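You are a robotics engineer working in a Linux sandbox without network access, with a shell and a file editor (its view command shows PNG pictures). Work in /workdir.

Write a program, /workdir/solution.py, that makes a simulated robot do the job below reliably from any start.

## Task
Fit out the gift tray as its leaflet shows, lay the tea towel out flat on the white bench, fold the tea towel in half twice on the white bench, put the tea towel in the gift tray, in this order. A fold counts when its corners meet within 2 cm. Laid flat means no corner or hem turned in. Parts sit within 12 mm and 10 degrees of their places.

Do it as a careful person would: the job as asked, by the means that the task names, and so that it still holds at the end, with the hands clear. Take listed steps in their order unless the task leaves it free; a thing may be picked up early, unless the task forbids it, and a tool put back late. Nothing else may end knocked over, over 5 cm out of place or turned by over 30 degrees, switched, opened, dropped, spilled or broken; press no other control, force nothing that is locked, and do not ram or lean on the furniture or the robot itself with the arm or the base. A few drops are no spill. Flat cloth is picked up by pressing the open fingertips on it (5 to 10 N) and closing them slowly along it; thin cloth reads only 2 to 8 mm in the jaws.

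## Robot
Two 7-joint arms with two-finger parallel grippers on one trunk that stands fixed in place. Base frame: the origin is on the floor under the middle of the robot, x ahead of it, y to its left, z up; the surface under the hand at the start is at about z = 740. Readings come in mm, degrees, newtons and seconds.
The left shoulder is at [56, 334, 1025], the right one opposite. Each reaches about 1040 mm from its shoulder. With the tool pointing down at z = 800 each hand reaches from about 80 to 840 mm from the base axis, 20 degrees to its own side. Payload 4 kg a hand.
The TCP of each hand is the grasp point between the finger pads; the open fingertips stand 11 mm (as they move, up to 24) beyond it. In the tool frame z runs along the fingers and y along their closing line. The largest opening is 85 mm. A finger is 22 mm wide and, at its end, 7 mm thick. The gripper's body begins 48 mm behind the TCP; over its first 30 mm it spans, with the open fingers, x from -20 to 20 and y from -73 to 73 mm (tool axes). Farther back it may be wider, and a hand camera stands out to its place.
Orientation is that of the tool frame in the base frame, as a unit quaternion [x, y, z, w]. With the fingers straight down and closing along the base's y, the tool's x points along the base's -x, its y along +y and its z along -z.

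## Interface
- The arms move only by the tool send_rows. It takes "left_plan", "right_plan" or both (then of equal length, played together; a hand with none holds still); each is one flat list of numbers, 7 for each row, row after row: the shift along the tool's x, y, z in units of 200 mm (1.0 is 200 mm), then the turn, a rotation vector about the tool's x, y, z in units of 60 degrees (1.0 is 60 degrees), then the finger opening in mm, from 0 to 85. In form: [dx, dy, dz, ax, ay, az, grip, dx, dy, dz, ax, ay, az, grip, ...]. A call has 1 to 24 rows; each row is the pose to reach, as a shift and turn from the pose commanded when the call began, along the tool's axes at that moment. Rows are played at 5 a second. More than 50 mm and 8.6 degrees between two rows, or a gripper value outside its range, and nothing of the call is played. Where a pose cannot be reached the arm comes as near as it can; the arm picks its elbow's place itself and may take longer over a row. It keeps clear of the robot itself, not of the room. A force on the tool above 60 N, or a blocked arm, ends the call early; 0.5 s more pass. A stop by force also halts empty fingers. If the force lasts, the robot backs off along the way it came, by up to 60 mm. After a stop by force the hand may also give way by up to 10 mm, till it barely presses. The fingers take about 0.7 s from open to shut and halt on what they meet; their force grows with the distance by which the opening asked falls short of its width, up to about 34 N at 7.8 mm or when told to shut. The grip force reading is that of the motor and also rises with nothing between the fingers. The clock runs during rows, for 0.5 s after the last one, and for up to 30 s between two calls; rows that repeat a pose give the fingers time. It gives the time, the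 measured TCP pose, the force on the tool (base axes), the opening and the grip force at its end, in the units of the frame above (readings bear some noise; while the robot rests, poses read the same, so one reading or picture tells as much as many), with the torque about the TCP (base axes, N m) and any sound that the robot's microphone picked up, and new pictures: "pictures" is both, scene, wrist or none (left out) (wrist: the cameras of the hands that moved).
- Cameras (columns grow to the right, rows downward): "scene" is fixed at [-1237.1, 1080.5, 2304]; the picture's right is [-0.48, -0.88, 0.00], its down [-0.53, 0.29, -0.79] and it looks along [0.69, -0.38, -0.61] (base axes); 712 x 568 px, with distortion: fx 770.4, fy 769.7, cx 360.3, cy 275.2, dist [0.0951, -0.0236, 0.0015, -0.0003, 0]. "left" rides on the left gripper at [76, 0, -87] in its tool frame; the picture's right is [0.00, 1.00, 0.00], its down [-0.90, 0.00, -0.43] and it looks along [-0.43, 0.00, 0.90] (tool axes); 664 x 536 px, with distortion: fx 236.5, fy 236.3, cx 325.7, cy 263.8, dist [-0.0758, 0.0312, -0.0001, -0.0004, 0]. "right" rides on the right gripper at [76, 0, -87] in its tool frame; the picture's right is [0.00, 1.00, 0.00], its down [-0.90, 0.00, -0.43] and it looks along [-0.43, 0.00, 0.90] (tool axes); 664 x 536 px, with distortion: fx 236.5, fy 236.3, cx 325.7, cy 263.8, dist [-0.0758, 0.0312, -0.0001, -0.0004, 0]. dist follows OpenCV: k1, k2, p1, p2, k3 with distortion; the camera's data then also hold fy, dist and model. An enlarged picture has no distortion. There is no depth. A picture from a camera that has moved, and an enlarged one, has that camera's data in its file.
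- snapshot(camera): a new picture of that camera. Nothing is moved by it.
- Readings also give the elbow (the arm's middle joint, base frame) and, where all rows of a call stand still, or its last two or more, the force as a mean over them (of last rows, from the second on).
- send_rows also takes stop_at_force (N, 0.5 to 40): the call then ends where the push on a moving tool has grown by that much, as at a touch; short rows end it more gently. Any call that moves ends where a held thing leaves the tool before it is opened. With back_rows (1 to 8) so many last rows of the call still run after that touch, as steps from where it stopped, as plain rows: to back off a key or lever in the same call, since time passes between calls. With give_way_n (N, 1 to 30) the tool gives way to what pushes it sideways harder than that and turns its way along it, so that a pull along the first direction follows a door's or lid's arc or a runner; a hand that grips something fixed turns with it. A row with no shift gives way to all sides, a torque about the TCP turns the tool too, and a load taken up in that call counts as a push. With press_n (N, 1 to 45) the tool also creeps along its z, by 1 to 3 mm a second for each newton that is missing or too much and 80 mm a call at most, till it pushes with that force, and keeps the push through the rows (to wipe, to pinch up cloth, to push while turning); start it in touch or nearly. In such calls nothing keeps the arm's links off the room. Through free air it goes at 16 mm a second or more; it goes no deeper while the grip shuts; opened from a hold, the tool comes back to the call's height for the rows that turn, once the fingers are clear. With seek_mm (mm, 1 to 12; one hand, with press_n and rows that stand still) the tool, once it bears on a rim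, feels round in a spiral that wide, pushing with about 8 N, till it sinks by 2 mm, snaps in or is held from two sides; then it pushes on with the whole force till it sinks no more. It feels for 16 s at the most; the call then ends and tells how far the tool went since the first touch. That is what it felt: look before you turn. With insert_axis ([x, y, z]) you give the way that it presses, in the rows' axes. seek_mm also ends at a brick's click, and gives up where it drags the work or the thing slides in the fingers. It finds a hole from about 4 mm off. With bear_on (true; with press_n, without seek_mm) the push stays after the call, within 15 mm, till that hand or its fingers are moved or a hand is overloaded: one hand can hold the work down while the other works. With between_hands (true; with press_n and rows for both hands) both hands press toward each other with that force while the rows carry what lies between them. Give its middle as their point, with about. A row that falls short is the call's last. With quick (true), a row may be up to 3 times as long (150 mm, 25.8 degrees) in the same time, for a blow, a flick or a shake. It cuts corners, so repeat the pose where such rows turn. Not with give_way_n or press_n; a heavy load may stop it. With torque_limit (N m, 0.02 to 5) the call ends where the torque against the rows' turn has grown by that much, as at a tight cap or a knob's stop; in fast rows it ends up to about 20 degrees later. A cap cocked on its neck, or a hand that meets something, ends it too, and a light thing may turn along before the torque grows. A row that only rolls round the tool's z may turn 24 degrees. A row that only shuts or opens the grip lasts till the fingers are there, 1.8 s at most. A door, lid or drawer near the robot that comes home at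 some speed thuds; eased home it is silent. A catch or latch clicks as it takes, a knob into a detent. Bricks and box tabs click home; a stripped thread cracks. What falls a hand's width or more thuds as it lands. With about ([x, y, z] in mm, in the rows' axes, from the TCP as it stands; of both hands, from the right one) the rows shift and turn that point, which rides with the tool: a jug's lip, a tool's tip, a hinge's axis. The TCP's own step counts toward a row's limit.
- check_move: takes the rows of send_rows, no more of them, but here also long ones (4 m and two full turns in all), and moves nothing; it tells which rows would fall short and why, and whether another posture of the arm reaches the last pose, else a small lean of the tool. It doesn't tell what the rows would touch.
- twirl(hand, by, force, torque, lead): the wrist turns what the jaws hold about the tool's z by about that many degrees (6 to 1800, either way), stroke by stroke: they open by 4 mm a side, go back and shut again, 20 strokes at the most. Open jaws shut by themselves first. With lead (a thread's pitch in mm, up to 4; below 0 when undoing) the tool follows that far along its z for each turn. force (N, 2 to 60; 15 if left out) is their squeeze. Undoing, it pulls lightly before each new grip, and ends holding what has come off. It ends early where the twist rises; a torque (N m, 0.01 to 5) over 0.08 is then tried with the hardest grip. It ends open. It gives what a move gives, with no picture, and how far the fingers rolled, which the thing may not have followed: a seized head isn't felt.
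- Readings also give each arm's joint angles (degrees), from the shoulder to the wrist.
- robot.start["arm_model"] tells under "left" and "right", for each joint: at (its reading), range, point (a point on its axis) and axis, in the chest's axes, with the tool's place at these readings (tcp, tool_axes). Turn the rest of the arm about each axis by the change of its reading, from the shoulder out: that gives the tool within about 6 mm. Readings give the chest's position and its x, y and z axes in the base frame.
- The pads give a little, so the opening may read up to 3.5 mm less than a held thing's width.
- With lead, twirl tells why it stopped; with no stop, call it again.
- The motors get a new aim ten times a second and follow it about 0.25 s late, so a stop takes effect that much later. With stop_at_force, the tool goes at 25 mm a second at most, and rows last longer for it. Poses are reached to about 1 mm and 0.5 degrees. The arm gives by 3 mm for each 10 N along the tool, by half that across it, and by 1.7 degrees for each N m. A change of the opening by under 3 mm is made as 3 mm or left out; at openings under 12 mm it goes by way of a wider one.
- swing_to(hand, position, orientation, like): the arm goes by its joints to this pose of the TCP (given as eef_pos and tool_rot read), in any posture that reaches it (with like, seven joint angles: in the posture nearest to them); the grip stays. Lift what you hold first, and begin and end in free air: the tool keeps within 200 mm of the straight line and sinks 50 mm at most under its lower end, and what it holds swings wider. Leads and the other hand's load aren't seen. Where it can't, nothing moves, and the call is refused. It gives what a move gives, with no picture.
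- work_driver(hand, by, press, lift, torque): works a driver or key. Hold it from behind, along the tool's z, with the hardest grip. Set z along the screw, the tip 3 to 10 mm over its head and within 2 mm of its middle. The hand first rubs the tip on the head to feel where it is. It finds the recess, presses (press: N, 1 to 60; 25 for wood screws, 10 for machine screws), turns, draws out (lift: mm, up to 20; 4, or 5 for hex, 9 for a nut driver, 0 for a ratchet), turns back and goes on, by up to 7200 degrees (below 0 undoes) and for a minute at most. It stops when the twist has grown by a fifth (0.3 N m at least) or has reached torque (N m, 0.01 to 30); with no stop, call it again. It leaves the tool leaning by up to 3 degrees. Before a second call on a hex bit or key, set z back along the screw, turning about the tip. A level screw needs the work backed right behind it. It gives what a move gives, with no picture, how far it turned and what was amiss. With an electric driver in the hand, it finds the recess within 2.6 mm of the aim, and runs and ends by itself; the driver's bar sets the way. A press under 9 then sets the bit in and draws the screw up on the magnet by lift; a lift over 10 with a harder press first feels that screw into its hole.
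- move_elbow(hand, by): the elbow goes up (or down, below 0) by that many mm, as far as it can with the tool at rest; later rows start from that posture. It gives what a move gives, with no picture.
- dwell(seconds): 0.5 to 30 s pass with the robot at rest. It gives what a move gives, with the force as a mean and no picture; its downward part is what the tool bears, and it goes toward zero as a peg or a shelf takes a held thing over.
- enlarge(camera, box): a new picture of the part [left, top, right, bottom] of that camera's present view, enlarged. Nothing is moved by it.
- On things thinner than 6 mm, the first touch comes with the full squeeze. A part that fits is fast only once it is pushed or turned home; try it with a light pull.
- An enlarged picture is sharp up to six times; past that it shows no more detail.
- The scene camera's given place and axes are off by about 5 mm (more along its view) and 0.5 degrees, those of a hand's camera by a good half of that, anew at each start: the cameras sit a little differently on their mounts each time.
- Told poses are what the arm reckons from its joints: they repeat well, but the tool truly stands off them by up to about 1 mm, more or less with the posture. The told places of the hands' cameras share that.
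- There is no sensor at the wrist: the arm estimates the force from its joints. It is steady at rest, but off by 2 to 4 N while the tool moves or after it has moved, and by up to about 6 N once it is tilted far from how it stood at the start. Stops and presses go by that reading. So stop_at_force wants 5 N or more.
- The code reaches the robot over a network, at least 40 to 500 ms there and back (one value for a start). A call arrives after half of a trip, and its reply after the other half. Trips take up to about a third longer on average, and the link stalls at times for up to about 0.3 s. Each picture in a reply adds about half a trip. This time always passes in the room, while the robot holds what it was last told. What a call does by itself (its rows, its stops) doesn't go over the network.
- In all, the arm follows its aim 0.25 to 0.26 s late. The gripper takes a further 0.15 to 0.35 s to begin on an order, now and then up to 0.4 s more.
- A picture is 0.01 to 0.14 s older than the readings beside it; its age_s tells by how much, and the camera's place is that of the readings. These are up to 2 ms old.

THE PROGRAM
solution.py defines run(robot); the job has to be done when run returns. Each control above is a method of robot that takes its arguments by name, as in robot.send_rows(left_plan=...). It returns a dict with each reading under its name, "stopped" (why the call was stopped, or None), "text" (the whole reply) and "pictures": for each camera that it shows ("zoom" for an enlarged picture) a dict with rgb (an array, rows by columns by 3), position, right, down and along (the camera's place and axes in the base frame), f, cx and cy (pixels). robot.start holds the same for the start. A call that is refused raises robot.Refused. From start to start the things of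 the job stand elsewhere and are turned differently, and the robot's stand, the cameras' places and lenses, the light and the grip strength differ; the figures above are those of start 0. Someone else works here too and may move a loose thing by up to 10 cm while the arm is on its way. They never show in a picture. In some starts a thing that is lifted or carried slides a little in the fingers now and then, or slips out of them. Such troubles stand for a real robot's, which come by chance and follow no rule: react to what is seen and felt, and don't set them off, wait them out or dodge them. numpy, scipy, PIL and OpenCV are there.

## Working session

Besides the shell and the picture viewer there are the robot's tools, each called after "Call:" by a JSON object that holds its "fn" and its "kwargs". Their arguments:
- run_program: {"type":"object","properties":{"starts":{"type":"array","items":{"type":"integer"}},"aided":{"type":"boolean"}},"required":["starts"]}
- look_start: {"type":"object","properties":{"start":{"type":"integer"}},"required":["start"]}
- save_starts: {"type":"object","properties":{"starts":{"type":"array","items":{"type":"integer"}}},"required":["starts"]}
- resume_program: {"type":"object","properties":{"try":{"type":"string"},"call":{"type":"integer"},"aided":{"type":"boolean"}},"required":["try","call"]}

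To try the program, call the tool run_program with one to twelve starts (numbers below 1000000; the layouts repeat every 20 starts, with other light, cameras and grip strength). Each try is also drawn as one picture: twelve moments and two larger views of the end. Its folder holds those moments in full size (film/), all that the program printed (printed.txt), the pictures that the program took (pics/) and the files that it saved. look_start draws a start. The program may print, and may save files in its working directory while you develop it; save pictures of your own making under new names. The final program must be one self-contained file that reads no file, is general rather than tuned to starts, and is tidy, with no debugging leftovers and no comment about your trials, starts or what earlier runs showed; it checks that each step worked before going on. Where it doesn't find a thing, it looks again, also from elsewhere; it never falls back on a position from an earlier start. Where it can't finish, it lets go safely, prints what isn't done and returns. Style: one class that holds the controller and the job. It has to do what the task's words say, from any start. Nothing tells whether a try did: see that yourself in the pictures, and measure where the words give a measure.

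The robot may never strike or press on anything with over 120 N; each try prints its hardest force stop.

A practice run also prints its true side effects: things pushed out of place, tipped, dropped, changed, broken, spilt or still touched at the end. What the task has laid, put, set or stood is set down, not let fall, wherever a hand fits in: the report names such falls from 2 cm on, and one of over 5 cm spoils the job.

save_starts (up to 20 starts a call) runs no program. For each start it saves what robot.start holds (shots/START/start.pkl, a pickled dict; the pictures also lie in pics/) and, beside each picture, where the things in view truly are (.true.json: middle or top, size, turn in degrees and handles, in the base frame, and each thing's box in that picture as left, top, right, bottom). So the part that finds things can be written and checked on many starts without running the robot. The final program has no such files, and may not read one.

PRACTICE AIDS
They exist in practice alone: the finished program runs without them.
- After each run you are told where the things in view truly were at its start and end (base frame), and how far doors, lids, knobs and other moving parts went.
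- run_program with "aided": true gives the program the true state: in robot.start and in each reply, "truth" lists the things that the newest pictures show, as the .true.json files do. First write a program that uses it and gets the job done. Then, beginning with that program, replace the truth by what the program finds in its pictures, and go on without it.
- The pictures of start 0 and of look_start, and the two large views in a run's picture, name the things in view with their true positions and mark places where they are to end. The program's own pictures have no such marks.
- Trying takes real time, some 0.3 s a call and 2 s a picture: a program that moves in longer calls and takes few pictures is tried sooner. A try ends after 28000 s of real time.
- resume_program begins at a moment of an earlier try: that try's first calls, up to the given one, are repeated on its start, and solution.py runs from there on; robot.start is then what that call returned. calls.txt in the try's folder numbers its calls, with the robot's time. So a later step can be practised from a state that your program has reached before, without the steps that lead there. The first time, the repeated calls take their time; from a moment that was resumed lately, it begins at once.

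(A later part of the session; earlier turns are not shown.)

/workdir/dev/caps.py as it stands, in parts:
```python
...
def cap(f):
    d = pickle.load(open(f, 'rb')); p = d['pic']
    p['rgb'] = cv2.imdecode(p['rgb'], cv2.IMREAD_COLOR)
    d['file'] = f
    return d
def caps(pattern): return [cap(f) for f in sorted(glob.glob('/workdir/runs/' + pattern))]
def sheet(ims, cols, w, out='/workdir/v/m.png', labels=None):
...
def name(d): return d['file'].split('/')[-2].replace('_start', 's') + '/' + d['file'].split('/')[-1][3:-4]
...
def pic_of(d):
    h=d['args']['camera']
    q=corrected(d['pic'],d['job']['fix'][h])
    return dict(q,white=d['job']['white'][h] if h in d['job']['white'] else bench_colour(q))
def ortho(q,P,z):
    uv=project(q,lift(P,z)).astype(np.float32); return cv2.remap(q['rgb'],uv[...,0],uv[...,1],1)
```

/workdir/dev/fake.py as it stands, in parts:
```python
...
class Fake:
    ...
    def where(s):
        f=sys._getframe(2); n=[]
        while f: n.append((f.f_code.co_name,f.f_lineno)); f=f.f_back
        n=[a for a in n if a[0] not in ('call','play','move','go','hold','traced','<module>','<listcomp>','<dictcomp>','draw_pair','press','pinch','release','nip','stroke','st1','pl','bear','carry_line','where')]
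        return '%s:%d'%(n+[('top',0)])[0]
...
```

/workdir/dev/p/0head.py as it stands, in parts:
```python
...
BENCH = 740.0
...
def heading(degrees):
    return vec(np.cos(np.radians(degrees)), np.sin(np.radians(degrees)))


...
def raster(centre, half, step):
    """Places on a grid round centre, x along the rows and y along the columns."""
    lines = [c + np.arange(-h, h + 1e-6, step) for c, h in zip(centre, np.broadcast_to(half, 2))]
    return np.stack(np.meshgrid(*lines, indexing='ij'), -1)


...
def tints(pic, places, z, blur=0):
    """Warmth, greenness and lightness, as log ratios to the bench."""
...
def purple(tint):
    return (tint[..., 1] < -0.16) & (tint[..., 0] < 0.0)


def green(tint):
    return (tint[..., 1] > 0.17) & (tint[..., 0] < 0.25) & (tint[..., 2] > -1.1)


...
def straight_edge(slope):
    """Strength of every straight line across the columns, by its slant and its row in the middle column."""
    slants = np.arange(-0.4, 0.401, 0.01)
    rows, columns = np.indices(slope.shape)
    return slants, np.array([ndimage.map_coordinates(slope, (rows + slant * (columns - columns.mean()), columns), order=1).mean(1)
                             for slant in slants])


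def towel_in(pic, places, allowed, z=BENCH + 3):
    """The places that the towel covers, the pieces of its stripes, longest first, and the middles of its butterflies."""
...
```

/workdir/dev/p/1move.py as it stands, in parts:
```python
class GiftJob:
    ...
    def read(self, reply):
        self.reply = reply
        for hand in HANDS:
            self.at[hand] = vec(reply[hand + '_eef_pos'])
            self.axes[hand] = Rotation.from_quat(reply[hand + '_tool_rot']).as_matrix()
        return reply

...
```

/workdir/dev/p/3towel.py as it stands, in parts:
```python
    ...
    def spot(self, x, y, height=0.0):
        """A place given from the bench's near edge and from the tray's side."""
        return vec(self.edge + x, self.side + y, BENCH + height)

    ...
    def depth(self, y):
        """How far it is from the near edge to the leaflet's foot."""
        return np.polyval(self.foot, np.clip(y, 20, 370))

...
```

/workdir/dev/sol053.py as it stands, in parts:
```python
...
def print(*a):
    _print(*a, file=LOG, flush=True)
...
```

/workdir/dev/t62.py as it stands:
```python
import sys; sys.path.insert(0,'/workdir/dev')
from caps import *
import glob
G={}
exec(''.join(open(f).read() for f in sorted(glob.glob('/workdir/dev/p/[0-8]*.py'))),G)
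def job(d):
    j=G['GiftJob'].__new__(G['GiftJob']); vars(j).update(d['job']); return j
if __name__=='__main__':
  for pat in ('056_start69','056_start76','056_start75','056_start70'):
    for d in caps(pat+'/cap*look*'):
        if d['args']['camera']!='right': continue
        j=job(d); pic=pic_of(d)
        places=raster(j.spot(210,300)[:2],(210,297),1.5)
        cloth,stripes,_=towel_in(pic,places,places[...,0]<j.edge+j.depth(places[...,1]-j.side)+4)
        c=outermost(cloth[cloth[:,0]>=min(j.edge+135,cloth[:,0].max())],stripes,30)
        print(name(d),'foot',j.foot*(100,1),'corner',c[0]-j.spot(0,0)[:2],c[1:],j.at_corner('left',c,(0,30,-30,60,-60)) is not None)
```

View /workdir/v/m.png

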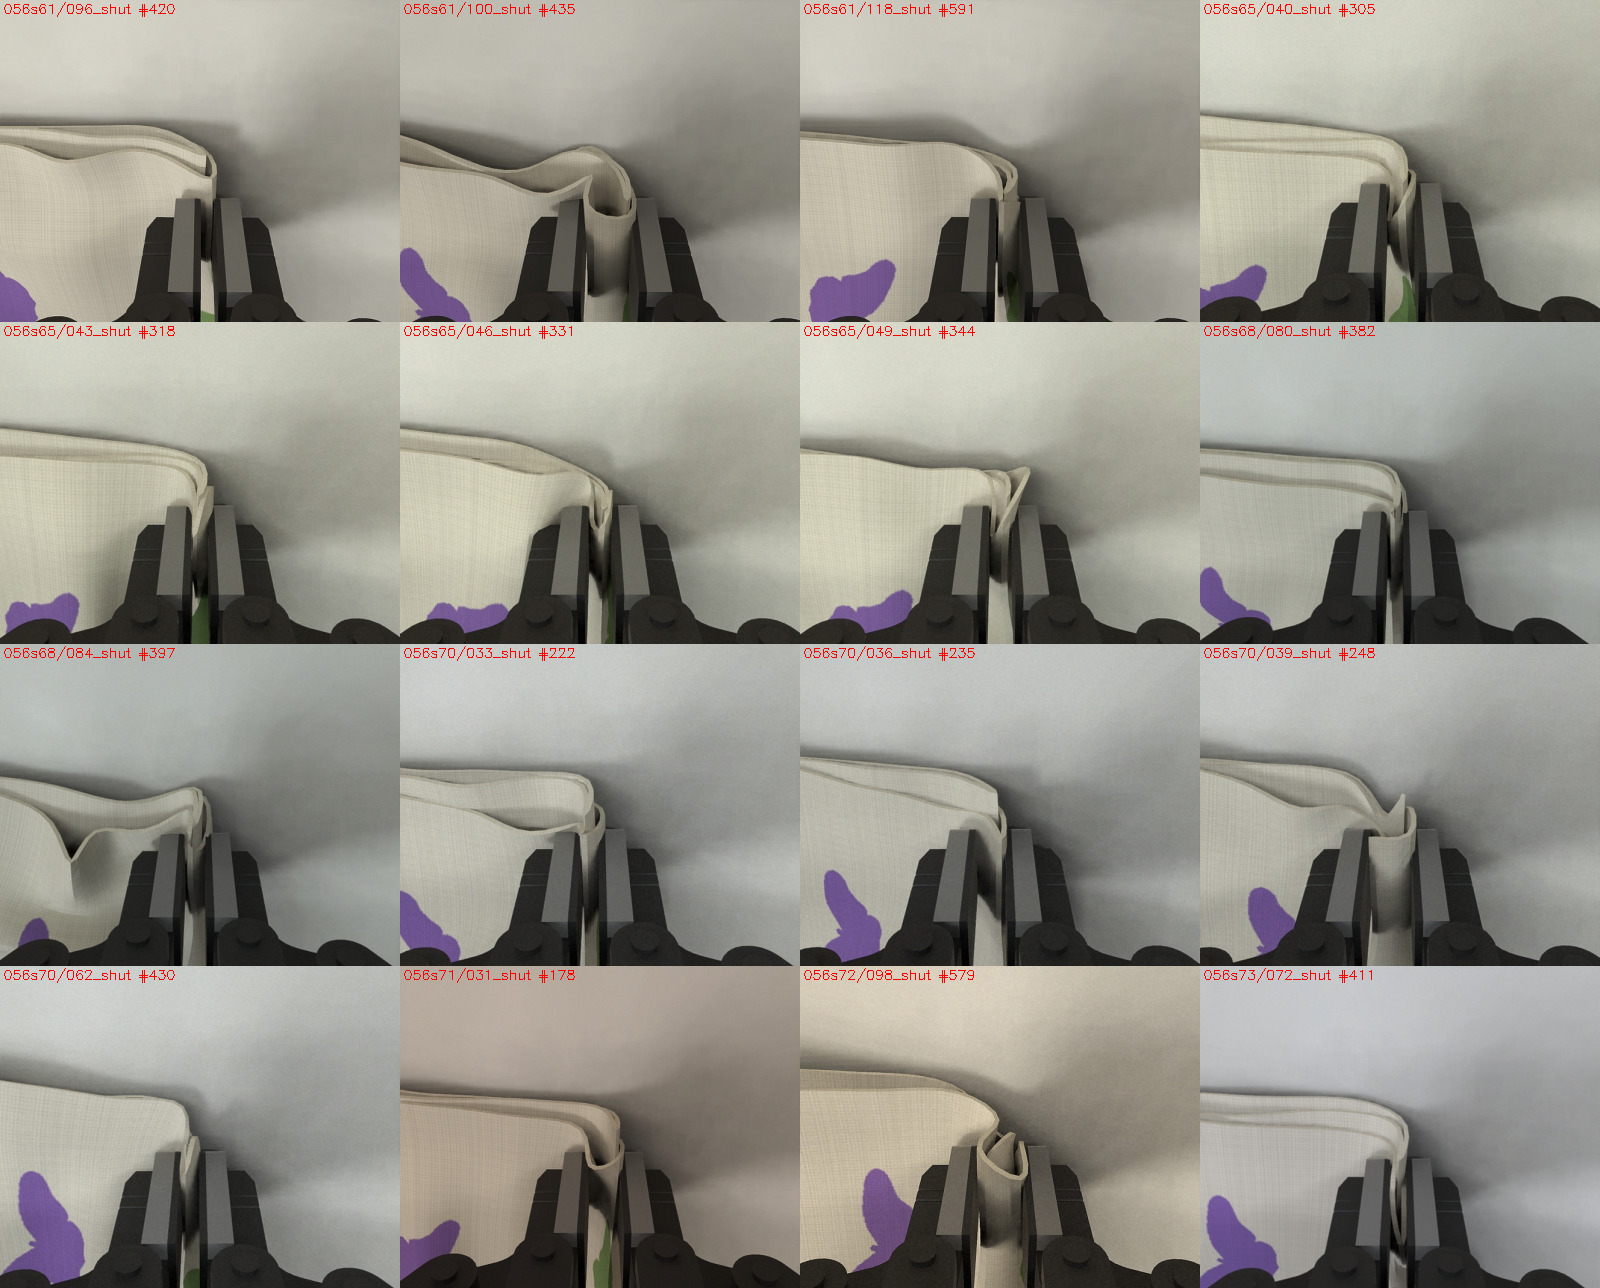

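```bash
cd /workdir; grep -HE "^(FOLD2|RELAID|STOWED|SCOOP)|SCOOP|hang " runs/05[2-5]_start*/log.txt | sed 's/runs.0//; s/_start/s/; s/.log.txt//' | cut -c1-170 | head -80
```

```text
52s60:FOLD2 t1224 [19, 62, 24, 62, 75, 25] halves [-22,59] [-4,14] sides [0,61] [18,16] size [217,163]
52s60:STOWED t1251 [15, 19, 19, 18, 5, 16] halves [-12,-15] [-3,15] sides [4,-16] [13,14] [[110,65,13],[113,50,17],[109,66,8],[97,51,12]] 765.0
52s61:FOLD2 t621 [9, 8, 6, 3, 9, 10] halves [-4,8] [-6,6] sides [4,4] [2,2] size [220,167]
52s61:STOWED t653 [136, 107, 28, 9, 131, 112] halves [-93,6] [-122,23] sides [21,-18] [-8,-1] [[109,49,1],[-13,72,58],[-5,73,62],[88,67,8]] 806.0
52s63:FOLD2 t791 [17, 49, 33, 16, 23, 40] halves [-17,5] [-10,46] sides [-3,-27] [4,14] size [218,173]
52s63:STOWED t816 [31, 33, 22, 9, 31, 35] halves [-17,19] [0,32] sides [-10,-15] [7,-2] [[125,45,1],[108,64,20],[115,62,26],[115,30,15]] 791.0
52s64:FOLD2 t484 [8, 5, 9, 6, 13, 6] halves [-4,7] [-2,5] sides [0,7] [2,5] size [217,165]
52s64:STOWED t509 [22, 2, 29, 5, 27, 7] halves [-3,4] [-1,0] sides [-2,4] [0,0] [[113,60,1],[110,64,23],[110,64,28],[111,64,30]] 776.0
52s64:FOLD2 t1139 [13, 12, 20, 27, 18, 23] halves [1,12] [-7,-12] sides [-9,7] [-17,-17] size [217,165]
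52s64:STOWED t1165 [2, 17, 27, 24, 24, 29] halves [16,-7] [2,-2] sides [7,-19] [-7,-14] [[100,31,20],[102,29,20],[109,43,1],[93,50,1]] 770.0
52s66:FOLD2 t1173 [157, 92, 65, 9, 148, 101] halves [-89,-25] [-157,4] sides [9,-1] [-59,28] size [249,193]
52s66:STOWED t1207 [198, 184, 20, 7, 191, 191] halves [-167,71] [-178,71] sides [7,-2] [-4,-2] [[-52,108,63],[126,37,10],[119,39,10],[-48,110,43]] 808.0
52s68:FOLD2 t1020 [14, 25, 34, 15, 9, 38] halves [-4,25] [-14,1] sides [-2,34] [-12,10] size [220,158]
52s68:STOWED t1049 [33, 20, 11, 12, 25, 25] halves [1,19] [-21,26] sides [10,-4] [-12,3] [[126,32,5],[105,58,6],[117,55,9],[116,36,1]] 769.0
52s69:FOLD2 t923 [20, 13, 1, 11, 13, 20] halves [-7,19] [-8,9] sides [2,11] [1,1] size [222,168]
52s69:STOWED t949 [21, 3, 5, 25, 7, 26] halves [-1,10] [-3,1] sides [5,9] [3,0] [[105,67,30],[106,57,11],[111,66,34],[108,67,35]] 789.0
52s69:FOLD2 t1444 [14, 13, 19, 14, 17, 21] halves [-5,13] [-9,4] sides [-9,6] [-13,-3] size [220,165]
52s71:FOLD2 t758 [17, 13, 8, 13, 14, 18] halves [-17,-2] [-10,9] sides [0,0] [7,11] size [222,168]
52s71:STOWED t782 [35, 17, 27, 34, 22, 35] halves [-14,-32] [-10,9] sides [19,-18] [23,23] [[97,64,26],[83,32,19],[106,55,8],[116,46,19]] 794.0
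52s71:FOLD2 t1186 [16, 21, 20, 21, 12, 8] halves [-7,20] [8,-14] sides [-15,13] [0,-21] size [218,165]
52s71:STOWED t1212 [16, 51, 44, 25, 9, 29] halves [-5,50] [2,-15] sides [-3,44] [4,-21] [[104,58,7],[106,43,1],[102,64,14],[107,14,1]] 767.0
52s71:FOLD2 t1608 [112, 94, 9, 42, 89, 115] halves [-107,-36] [-94,11] sides [5,-8] [18,39] size [254,202]
52s71:STOWED t1633 [190, 181, 4, 14, 178, 194] halves [-164,88] [-152,89] sides [2,-4] [14,-3] [[118,35,1],[-46,123,43],[-32,120,47],[120,31,2]] 803.0
52s72:FOLD2 t952 [5, 28, 41, 7, 12, 35] halves [-3,5] [17,-23] sides [-26,32] [-6,4] size [228,165]
52s72:STOWED t978 [2, 40, 55, 19, 17, 56] halves [2,-1] [27,-18] sides [-32,35] [-7,18] [[117,34,1],[119,33,2],[112,51,4],[85,69,29]] 776.0
52s76:FOLD2 t823 [16, 12, 5, 16, 13, 16] halves [1,16] [-6,5] sides [2,11] [-5,0] size [219,164]
52s77:FOLD2 t666 [6, 10, 11, 4, 5, 14] halves [-1,10] [2,4] sides [-5,10] [-2,4] size [219,164]
52s77:STOWED t692 [8, 18, 27, 11, 13, 28] halves [-1,9] [7,3] sides [-11,6] [-3,0] [[88,62,25],[95,65,28],[98,65,17],[99,56,1]] 774.0
53s80:      hang [-2,-21,-15] [-6,-6,-15] | [-305,-15,0] [-309,0,0] z [26,11,11,26]
53s80:      hang [16,26,-3] [7,-7,-15] | [9,34,11] [0,1,-1] z [31,28,27,42]
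53s80:FOLD2 t929 [6, 10, 8, 3, 9, 8] halves [4,4] [4,9] sides [-1,-2] [-1,3] size [214,163] quarter [7,3,155,213]
53s80:SCOOP 47 w 2.7 3.7 [3,3,8] [1,18,-1] | [-2,-13,10] [-4,2,1]
53s80:STOWED t968 [10, 30, 18, 12, 17, 22] halves [-1,5] [-8,29] sides [-3,-17] [-10,7] [[110,42,1],[109,47,10],[99,54,8],[107,25,8]] 766.0
53s80:      hang [11,-18,-14] [5,-2,-16] | [-305,-10,13] [-311,6,11] z [40,24,13,27]
53s80:      hang [3,6,-6] [-5,3,-10] | [17,58,37] [9,55,33] z [44,34,1,7]
53s80:FOLD2 t1381 [5, 53, 48, 36, 41, 47] halves [36,37] [-1,5] sides [48,-1] [11,-33] size [216,174] quarter [34,1,142,218]
53s81:      hang [-8,-7,-10] [-3,-42,-13] | [-314,8,3] [-309,-27,0] z [12,25,22,12]
53s81:      hang [-159,-91,-11] [-73,-97,-26] | [-4,51,12] [82,45,-3] z [1,27,15,4]
53s82:      hang [20,-9,-15] [30,-41,-39] | [-315,12,15] [-305,-20,-9] z [10,25,40,1]
53s82:      hang [17,-5,-13] [21,-45,-41] | [-310,19,20] [-306,-21,-8] z [1,42,22,9]
53s83:      hang [-2,-11,-13] [-11,-39,-13] | [-303,15,1] [-312,-13,1] z [26,13,14,27]
53s83:      hang [-91,-117,-14] [-124,-88,-48] | [11,48,34] [-22,77,0] z [15,1,1,49]
53s83:      hang [17,-22,-28] [10,-33,-40] | [-307,12,2] [-314,1,-10] z [41,1,11,39]
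53s83:      hang [29,-6,-3] [48,-24,21] | [5,61,12] [24,43,36] z [16,37,1,4]
53s83:FOLD2 t1271 [54, 33, 13, 45, 32, 49] halves [24,23] [48,-24] sides [-2,7] [22,-40] size [238,170] quarter [11,44,159,196]
53s83:      hang [33,2,-2] [37,-29,-1] | [10,69,36] [14,38,37] z [39,38,1,3]
53s83:RELAID 47 t1303 [43, 48, 32, 60, 54, 66] halves [37,31] [40,-5] sides [22,-19] [25,-55] size [240,182] quarter [49,1,136,245]
53s83:SCOOP 47 w 2.4 3.1 [40,31,0] [33,1,-10] | [28,-25,10] [21,-55,0]
53s83:STOWED t1336 [31, 43, 61, 65, 62, 82] halves [42,8] [30,-1] sides [32,-53] [20,-62] [[94,7,11],[124,6,1],[104,68,1],[62,60,10]] 763.0
53s85:      hang [24,1,-6] [31,-40,-38] | [-313,13,17] [-306,-28,-15] z [39,1,16,22]
53s85:      hang [0,2,-21] [26,-33,22] | [-7,50,-5] [19,15,38] z [39,61,23,44]
53s85:FOLD2 t571 [39, 29, 30, 35, 15, 12] halves [-2,29] [26,-29] sides [-14,25] [14,-33] size [226,168] quarter [5,12,164,216]
53s85:      hang [-15,37,0] [37,-22,12] | [-16,76,5] [36,17,17] z [6,18,1,1]
53s85:RELAID 47 t601 [38, 65, 32, 62, 34, 34] halves [-5,65] [34,-17] sides [-3,31] [36,-51] size [226,184] quarter [-1,1,187,205]
53s85:SCOOP 47 w 3.1 3.6 [-13,64,0] [32,-7,-20] | [-5,23,22] [40,-48,2]
53s85:STOWED t635 [39, 37, 16, 65, 37, 29] halves [-15,34] [34,-18] sides [-14,-3] [35,-55] [[70,30,10],[104,12,1],[69,67,7],[84,33,1]] 773.0
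53s89:      hang [2,-2,-10] [-2,-30,-11] | [-312,16,-1] [-316,-12,-2] z [23,13,11,22]
53s89:      hang [-2,4,0] [-2,-9,-18] | [2,20,13] [2,7,-5] z [44,44,39,57]
53s89:FOLD2 t561 [3, 5, 9, 9, 12, 6] halves [1,3] [2,5] sides [-3,7] [-2,9] size [217,161] quarter [3,5,158,213]
53s89:      hang [-3,-19,-14] [1,-40,-20] | [-311,12,6] [-307,-9,0] z [11,31,25,11]
53s89:      hang [5,13,0] [7,-29,-15] | [-1,52,19] [1,10,4] z [11,26,7,7]
53s89:FOLD2 t945 [29, 6, 1, 27, 7, 29] halves [3,6] [9,14] sides [-7,-7] [-1,1] size [216,163] quarter [10,1,154,214]
53s89:      hang [19,67,0] [8,-25,-17] | [5,100,29] [-6,8,12] z [13,30,1,1]
53s89:RELAID 47 t978 [28, 14, 10, 31, 5, 36] halves [11,8] [9,16] sides [-6,-15] [-8,-7] size [221,163] quarter [27,18,132,204]
53s89:SCOOP 47 w 6.4 4.4 [12,5,3] [13,-2,-17] | [-2,-7,19] [-1,-14,-1]
53s89:STOWED t1018 [28, 39, 12, 67, 48, 37] halves [23,-32] [3,16] sides [17,-60] [-3,-12] [[89,1,3],[86,-15,26],[69,45,1],[92,13,2]] 789.0
53s90:      hang [-1,-33,-15] [-3,-41,-13] | [-310,1,-3] [-312,-7,-1] z [26,11,10,23]
53s90:      hang [4,20,0] [-11,-17,-33] | [5,37,32] [-10,0,-1] z [9,9,8,41]
53s90:FOLD2 t1116 [8, 30, 24, 11, 11, 25] halves [4,3] [-12,28] sides [5,-22] [-11,3] size [220,166] quarter [24,1,142,218]
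53s90:      hang [6,16,0] [-16,-53,-8] | [-9,78,8] [-31,9,0] z [1,1,1,9]
53s90:RELAID 47 t1148 [67, 38, 36, 22, 71, 34] halves [-4,67] [-17,33] sides [-9,34] [-22,0] size [228,171] quarter [31,9,141,222]
53s90:SCOOP 47 w 2.0 2.8 [-12,66,0] [-17,32,-5] | [-17,33,8] [-22,-1,3]
53s90:STOWED t1180 [165, 186, 28, 32, 192, 161] halves [-144,61] [-159,85] sides [-17,-23] [-32,1] [[106,53,4],[-38,114,59],[-70,115,53],[89,30,4]] 803.0
53s92:      hang [-7,-15,-14] [-1,-22,-14] | [-315,-3,-1] [-309,-10,-1] z [8,22,23,9]
53s92:      hang [-136,-120,-35] [-100,-106,-26] | [-3,10,-9] [33,24,0] z [1,27,36,1]
53s92:FOLD2 t805 [105, 142, 42, 24, 120, 133] halves [-142,-13] [-105,2] sides [-13,20] [24,35] size [233,189] quarter [0,14,162,222]
53s92:      hang [-138,-85,0] [-101,-89,0] | [-10,35,0] [27,31,0] z [1,1,1,1]
53s92:RELAID 35 t852 [110, 127, 45, 9, 114, 122] halves [-124,-29] [-109,16] sides [-5,-1] [10,44] size [229,200] quarter [1,3,159,227]
53s92:SCOOP 35 w 2.7 3.6 [-122,-49,0] [-99,-4,-8] | [-11,-2,8] [12,43,0]
53s92:STOWED t886 [193, 214, 28, 17, 210, 198] halves [-201,12] [-187,-7] sides [-15,-4] [-1,-23] [[-88,28,59],[99,35,9],[114,39,1],[-87,51,75]] 819.0
```

View /workdir/start0/pics/000_scene.png

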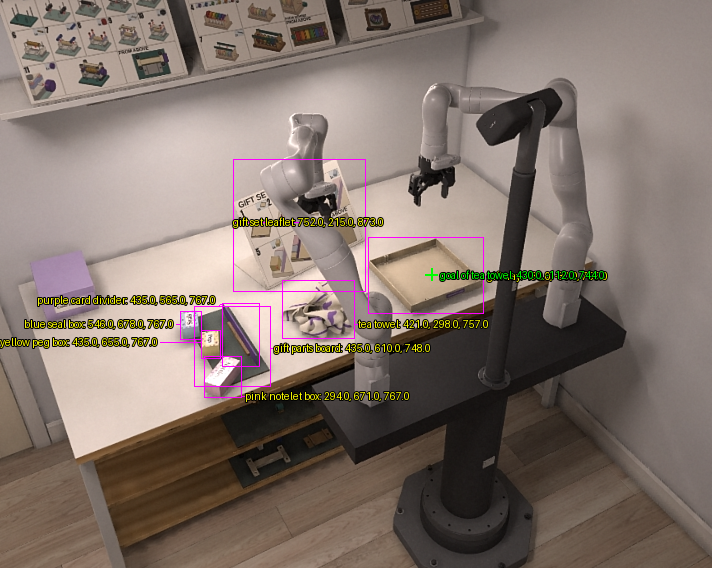

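```bash
cd /workdir/dev; cat > t63.py <<'E'
import sys,re; sys.path.insert(0,'/workdir/dev')
from t62 import *
ims=[];L=[]
for f in sorted(sum([glob.glob('/workdir/runs/%s_start*/log.txt'%r) for r in sys.argv[1].split(',')],[])):
    act=''
    want=[]
    for l in open(f):
        if 'LAY' in l: act='A' if 'LAY 1' in l else 'T'
        m=re.search(r"#(\d+) t\d+ lookl \S+ a\S+ \[(.*?)\] (?:n\[(\S+)\])?",l)
        if m:
            fl=[int(x) for x in re.findall(r"/(\d+)",m[2])]
            if act==sys.argv[2] and fl and int(sys.argv[3])<=fl[0]<=int(sys.argv[4]): want.append((int(m[1]),fl))
            act=''
    if not want: continue
    D={d['call']:d for d in caps(f.split('/')[-2]+'/cap*look*')}
    for c,fl in want:
        d=D[c]; j=job(d); pic=pic_of(d)
        P=raster(j.spot(190,245)[:2],(190,255),0.8)[::-1,::-1]
        im=np.float32(ortho(pic,P,743)); im=im/np.exp(pic['white'])*215
        ims.append(im[:int(sys.argv[5])]); L.append(name(d)+str(fl))
print(len(ims)); sheet(ims[:30],3,600,labels=L[:30])
E
python3 t63.py 056,055 A 12 99 200
```

```text
13
```

View /workdir/v/m.png

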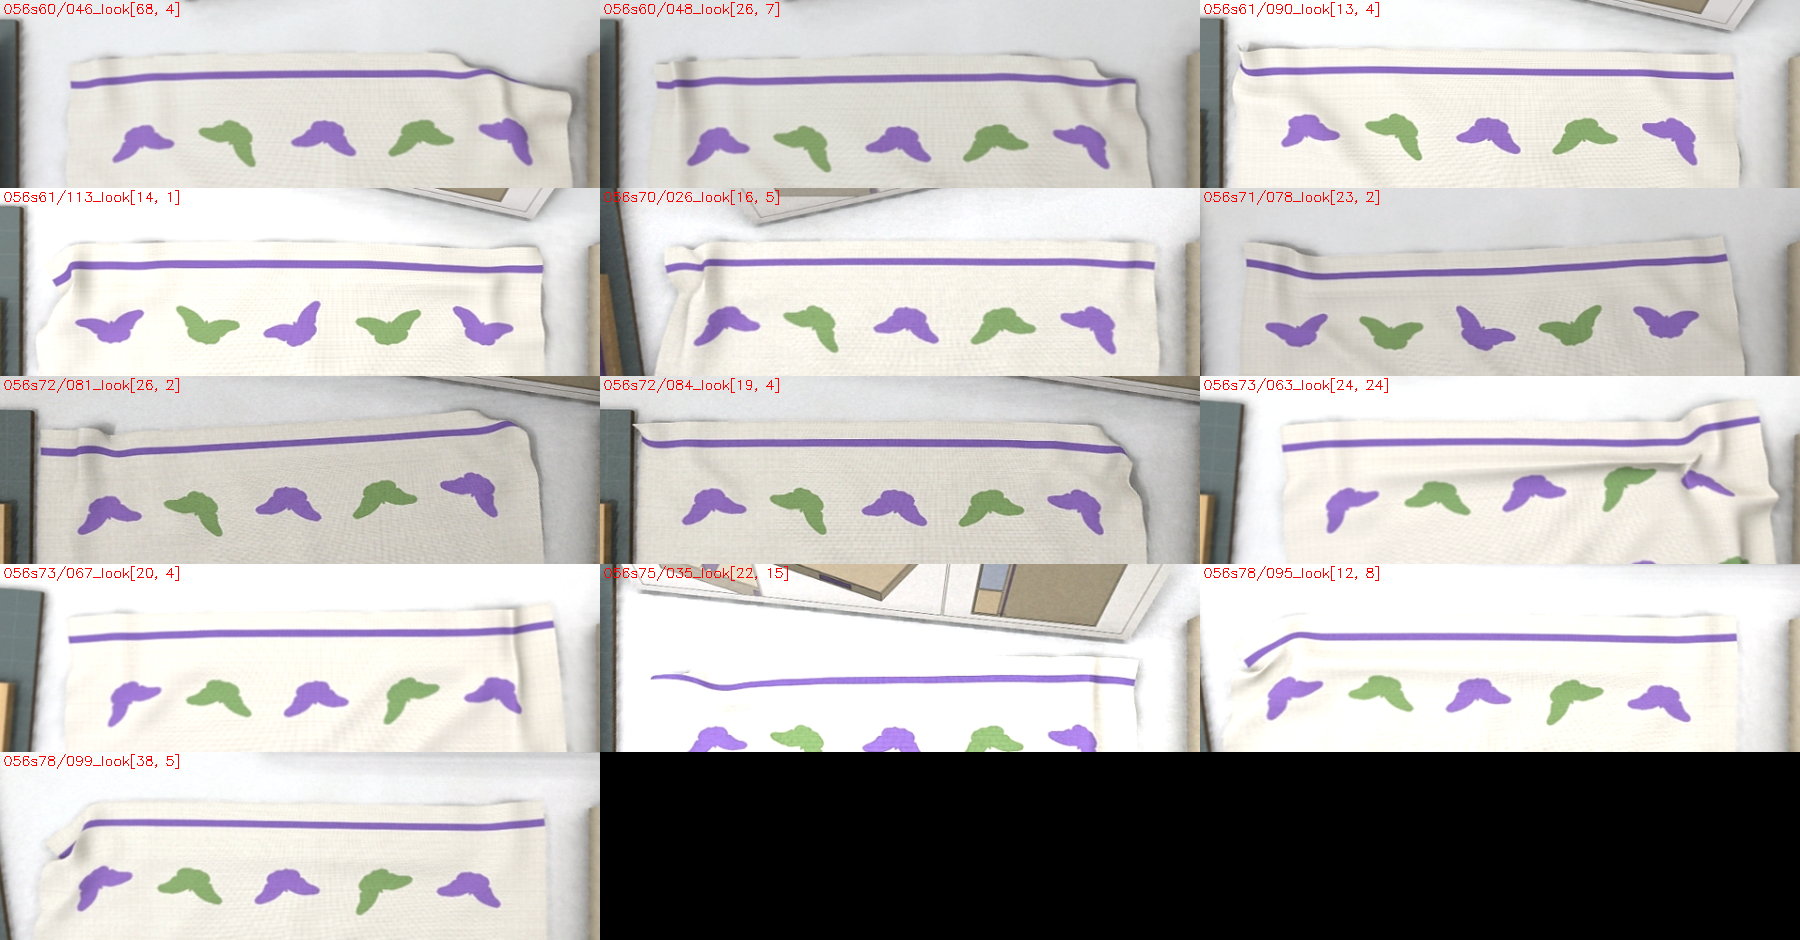

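```bash
cd /workdir/dev; cat > t64.py <<'E'
import sys,re; sys.path.insert(0,'/workdir/dev')
from t62 import *
def stowed(runs):
  for f in sorted(sum([glob.glob('/workdir/runs/%s_start*/log.txt'%r) for r in runs],[])):
    if 'STOWED' not in open(f).read(): continue
    for g in sorted(glob.glob(f[:-7]+'cap*viewtray*')):
        d=cap(g); t=d['truth'].get('tea towel')
        if t and d['job'].get('tray') is not None and np.linalg.norm(np.array(t['own_corners'])[:,:2].mean(0)-d['job']['tray'])<150 and t['lies_open']<0.4: yield d
if __name__=='__main__':
    ims=[];L=[]
    for d in stowed(sys.argv[1].split(',')):
        j=job(d); pic=pic_of(d)
        P=raster(j.tray,(150,150),0.7)[::-1,::-1]
        im=np.float32(ortho(pic,P,750)); im=im/np.exp(pic['white'])*215
        ims.append(im); L.append(name(d))
    print(len(ims)); sheet(ims[:20],5,380,labels=L[:20])
E
python3 t64.py 056,053,052
```

```text
24
```

View /workdir/v/m.png

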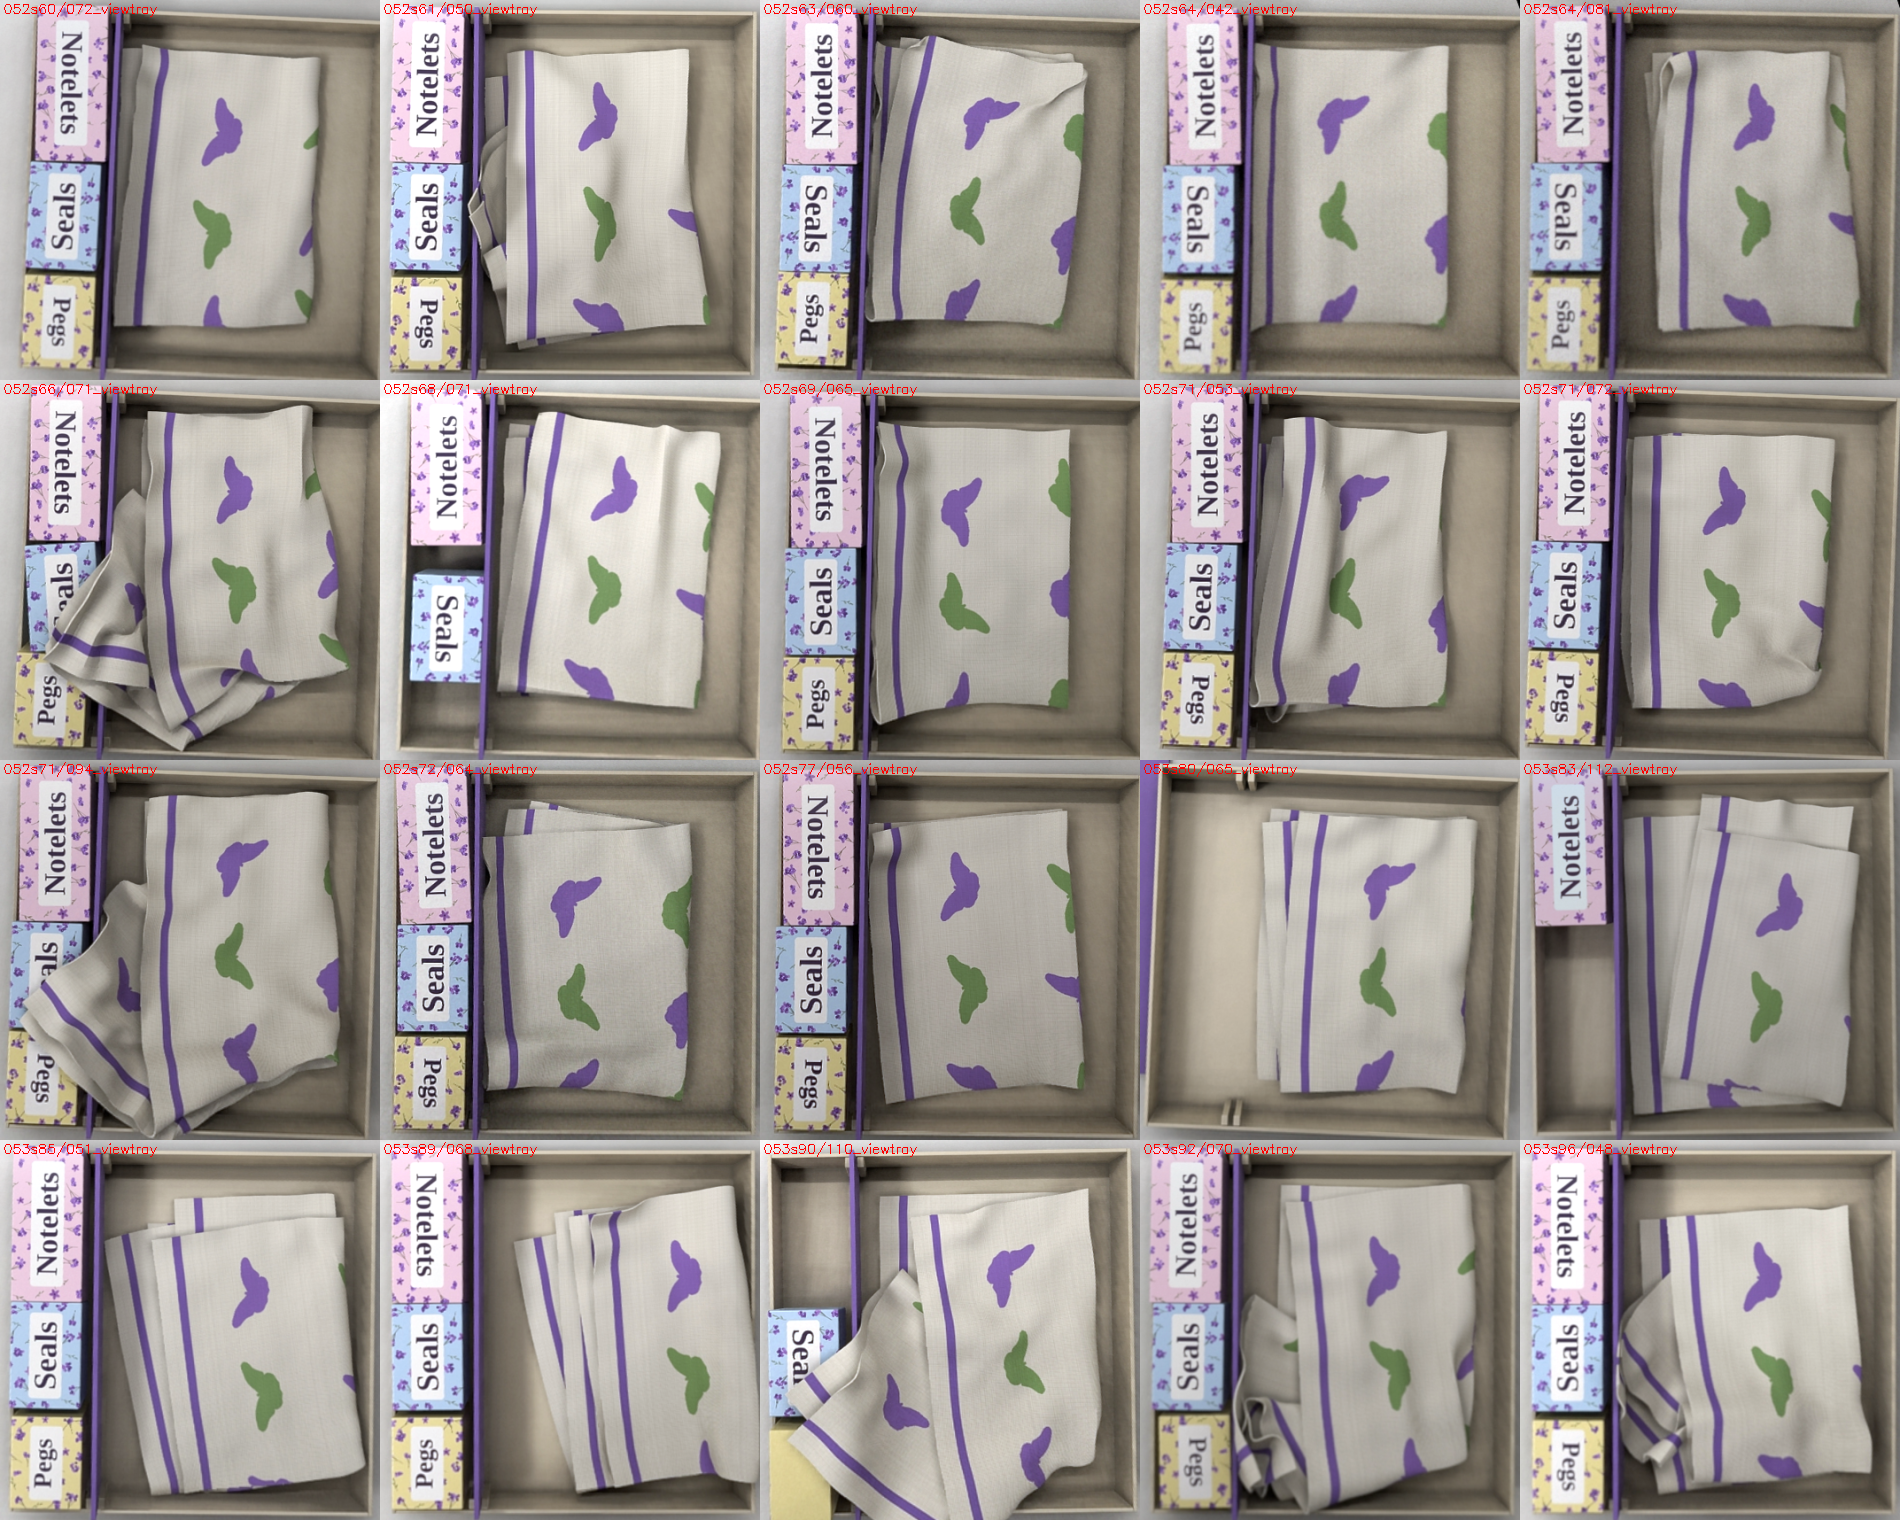

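```bash
cd /workdir/dev; cat > /tmp/v.py <<'E'
import sys; sys.path.insert(0,'/workdir/dev')
from t64 import *
ims=[];L=[]
for d in stowed(['056','053','052']):
    j=job(d); pic=pic_of(d)
    P=(j.tray+raster((0,-32),(130,98),0.8)@np.array([heading(j.skew),heading(j.skew+90)]))[::-1,::-1]
    t=tints(pic,P,750,0.8); cream=t[...,0]+0.7*t[...,1]
    ok=~(purple(t)|green(t))
    mid=np.nanmedian(cream[110:210,90:170][ok[110:210,90:170]]); fl=np.nanmedian(cream[4:14,60:200])
    print(name(d),'towel %.3f floor %.3f'%(mid,fl),'L %.2f %.2f'%(np.nanmedian(t[110:210,90:170,2]),np.nanmedian(t[4:14,60:200,2])))
    ims.append(np.nan_to_num((cream-mid)/(fl-mid)*160+50)); L.append(name(d))
sheet(ims[:24],8,230,labels=L[:24])
E
python3 /tmp/v.py
```

```text
052s60/072_viewtray towel 0.068 floor 0.228 L -0.07 -0.63
052s61/050_viewtray towel 0.075 floor 0.205 L -0.04 -0.52
052s63/060_viewtray towel 0.070 floor 0.211 L -0.11 -0.73
052s64/042_viewtray towel 0.066 floor 0.209 L -0.07 -0.77
052s64/081_viewtray towel 0.066 floor 0.211 L -0.14 -0.77
052s66/071_viewtray towel 0.076 floor 0.091 L -0.11 -0.34
052s68/071_viewtray towel 0.066 floor 0.198 L 0.06 -0.67
052s69/065_viewtray towel 0.063 floor 0.222 L -0.14 -0.84
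052s71/053_viewtray towel 0.077 floor 0.221 L -0.12 -0.79
052s71/072_viewtray towel 0.080 floor 0.221 L -0.12 -0.70
052s71/094_viewtray towel 0.084 floor 0.135 L -0.17 -0.55
052s72/064_viewtray towel 0.068 floor 0.229 L -0.14 -0.68
052s77/056_viewtray towel 0.073 floor 0.208 L -0.22 -0.89
053s80/065_viewtray towel 0.075 floor 0.207 L -0.10 -0.75
053s83/112_viewtray towel 0.059 floor 0.226 L -0.18 -0.75
053s85/051_viewtray towel 0.065 floor 0.198 L -0.06 -0.61
053s89/068_viewtray towel 0.058 floor 0.205 L -0.05 -0.56
053s90/110_viewtray towel 0.075 floor 0.195 L -0.06 -0.66
053s92/070_viewtray towel 0.074 floor 0.209 L -0.19 -0.87
053s96/048_viewtray towel 0.074 floor 0.188 L -0.04 -0.52
053s97/055_viewtray towel 0.068 floor 0.236 L -0.23 -0.86
056s61/101_viewtray towel 0.080 floor 0.210 L -0.20 -0.64
056s68/085_viewtray towel 0.083 floor 0.197 L -0.01 -0.56
056s73/077_viewtray towel 0.073 floor 0.181 L -0.02 -0.66
```

View /workdir/v/m.png

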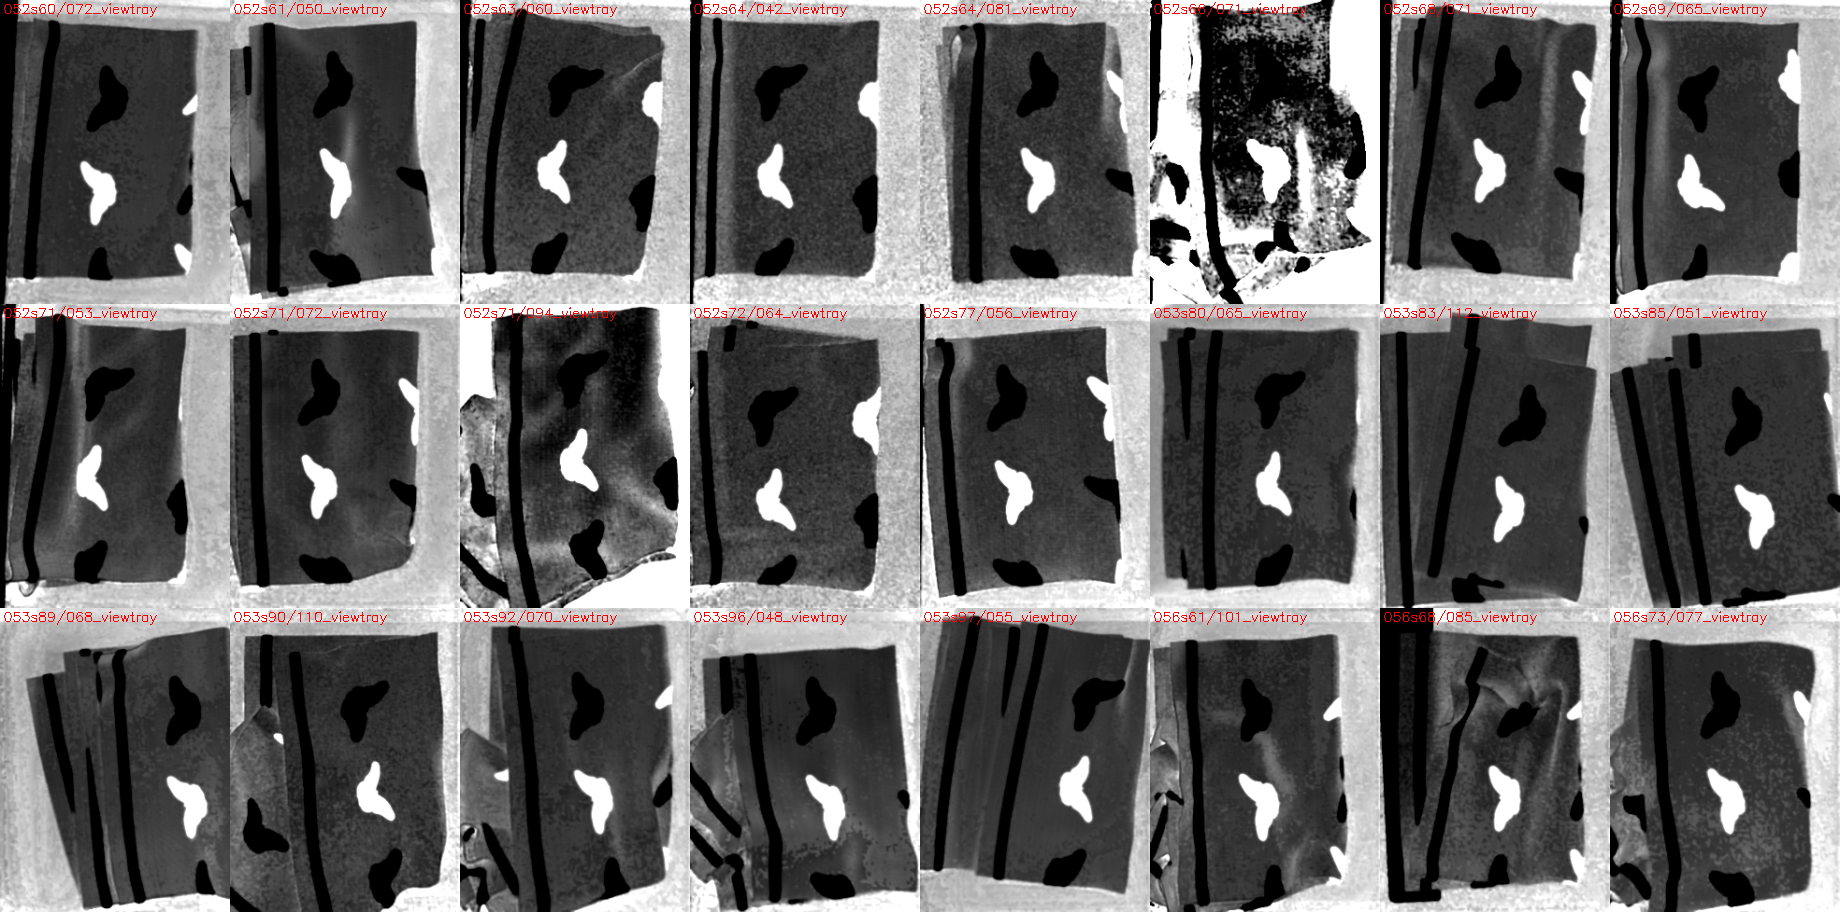

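```bash
cd /workdir/dev; cat > /tmp/v.py <<'E'
import sys; sys.path.insert(0,'/workdir/dev')
from t62 import *
for s in (60,61,65,68,69,70,71,72,73,75,76,78):
    out=[]
    for d in caps('056_start%d/cap*look*'%s)[:9]:
        j=job(d); pic=pic_of(d)
        places=raster(j.spot(210,300)[:2],(210,297),1.5)
        cloth,stripes,_=towel_in(pic,places,places[...,0]<j.edge+j.depth(places[...,1]-j.side)+4)
        if not len(cloth): continue
        places = raster(j.spot(330, 190)[:2], (130, 200), 2)
        groove = ndimage.gaussian_filter1d(tints(pic, places, BENCH)[..., 2], 1.0, axis=0, order=2)
        hidden = cKDTree(cloth).query(places, distance_upper_bound=10)[0] < 10
        slants, lines = straight_edge(np.where(hidden, 0.1, np.nan_to_num(groove).clip(0, 0.012) / 0.012))
        best = np.argmax(lines.max(1)); row = np.argmax(lines[best] > 0.7 * lines.max())
        out.append('%s%d/%d:%.2f'%(d['args']['camera'][0],100*slants[best],200 + 2 * row - 190 * slants[best],lines.max()))
    print(s,' '.join(out))
E
python3 /tmp/v.py
```

```text
60 l-22/457:0.57 r-20/453:0.41 l-22/457:0.56 r-21/455:0.40 l-22/457:0.57 r-20/453:0.39 l-22/457:0.59 l-22/457:0.56 l-22/457:0.58
61 l21/342:0.64 r21/344:0.68 l21/344:0.83 l21/342:0.85 l21/344:0.86 l21/342:0.82 l21/342:0.82 l21/342:0.85 l21/342:0.84
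65 l15/401:0.42 r14/401:0.39 l15/399:0.52 r14/401:0.37 l15/399:0.51 l14/401:0.49 r14/401:0.36 l15/401:0.48 l15/401:0.48
68 l5/366:0.37 r-4/365:0.94 l-4/363:0.91 l-4/363:0.91 l-3/361:0.73 l-4/363:0.60 l-4/363:0.89 l-4/363:0.90 l-4/363:0.91
69 l14/345:0.67 r14/345:0.90 l14/345:0.86 r14/345:0.91 l14/345:0.81 r14/345:0.91 l14/347:0.89 r14/345:0.90 l14/347:0.89
70 l6/370:0.41 r-20/423:0.77 l-20/425:0.79 r-20/425:0.79 l-20/425:0.80 l-20/425:0.79 l-20/425:0.79 l-20/425:0.77 l-20/425:0.79
71 l-4/429:0.70 r-4/403:0.18 l-4/429:0.70 l-4/427:0.68 l-4/427:0.70 l-4/427:0.68 l-4/427:0.69 l-4/427:0.69 l-4/429:0.70
72 l15/357:0.82 r14/359:0.90 l15/357:0.90 l15/357:0.91 l15/357:0.93 l15/357:0.93 l15/357:0.89 l15/357:0.91 l15/357:0.91
73 l-12/440:0.68 r-10/434:0.27 l-12/440:0.64 r-10/436:0.31 l-12/440:0.64 l-12/440:0.68 l-12/440:0.64 l-12/442:0.65 l-12/440:0.63
75 l-4/383:0.40 r19/261:0.83 l20/257:0.66 l11/307:0.81 r10/310:0.82 l10/308:0.79 l11/307:0.80 l11/307:0.81 r9/312:0.82
76 l22/350:0.48 r2/326:0.87 l3/322:0.81 r2/326:0.88 l3/322:0.81 r2/326:0.85 l3/322:0.79 l3/322:0.80 l2/324:0.59
78 l1/382:0.75 r2/384:0.77 l2/382:0.76 r2/384:0.76 l2/382:0.76 l2/382:0.75 l2/382:0.75 l2/382:0.76 l2/382:0.74
```

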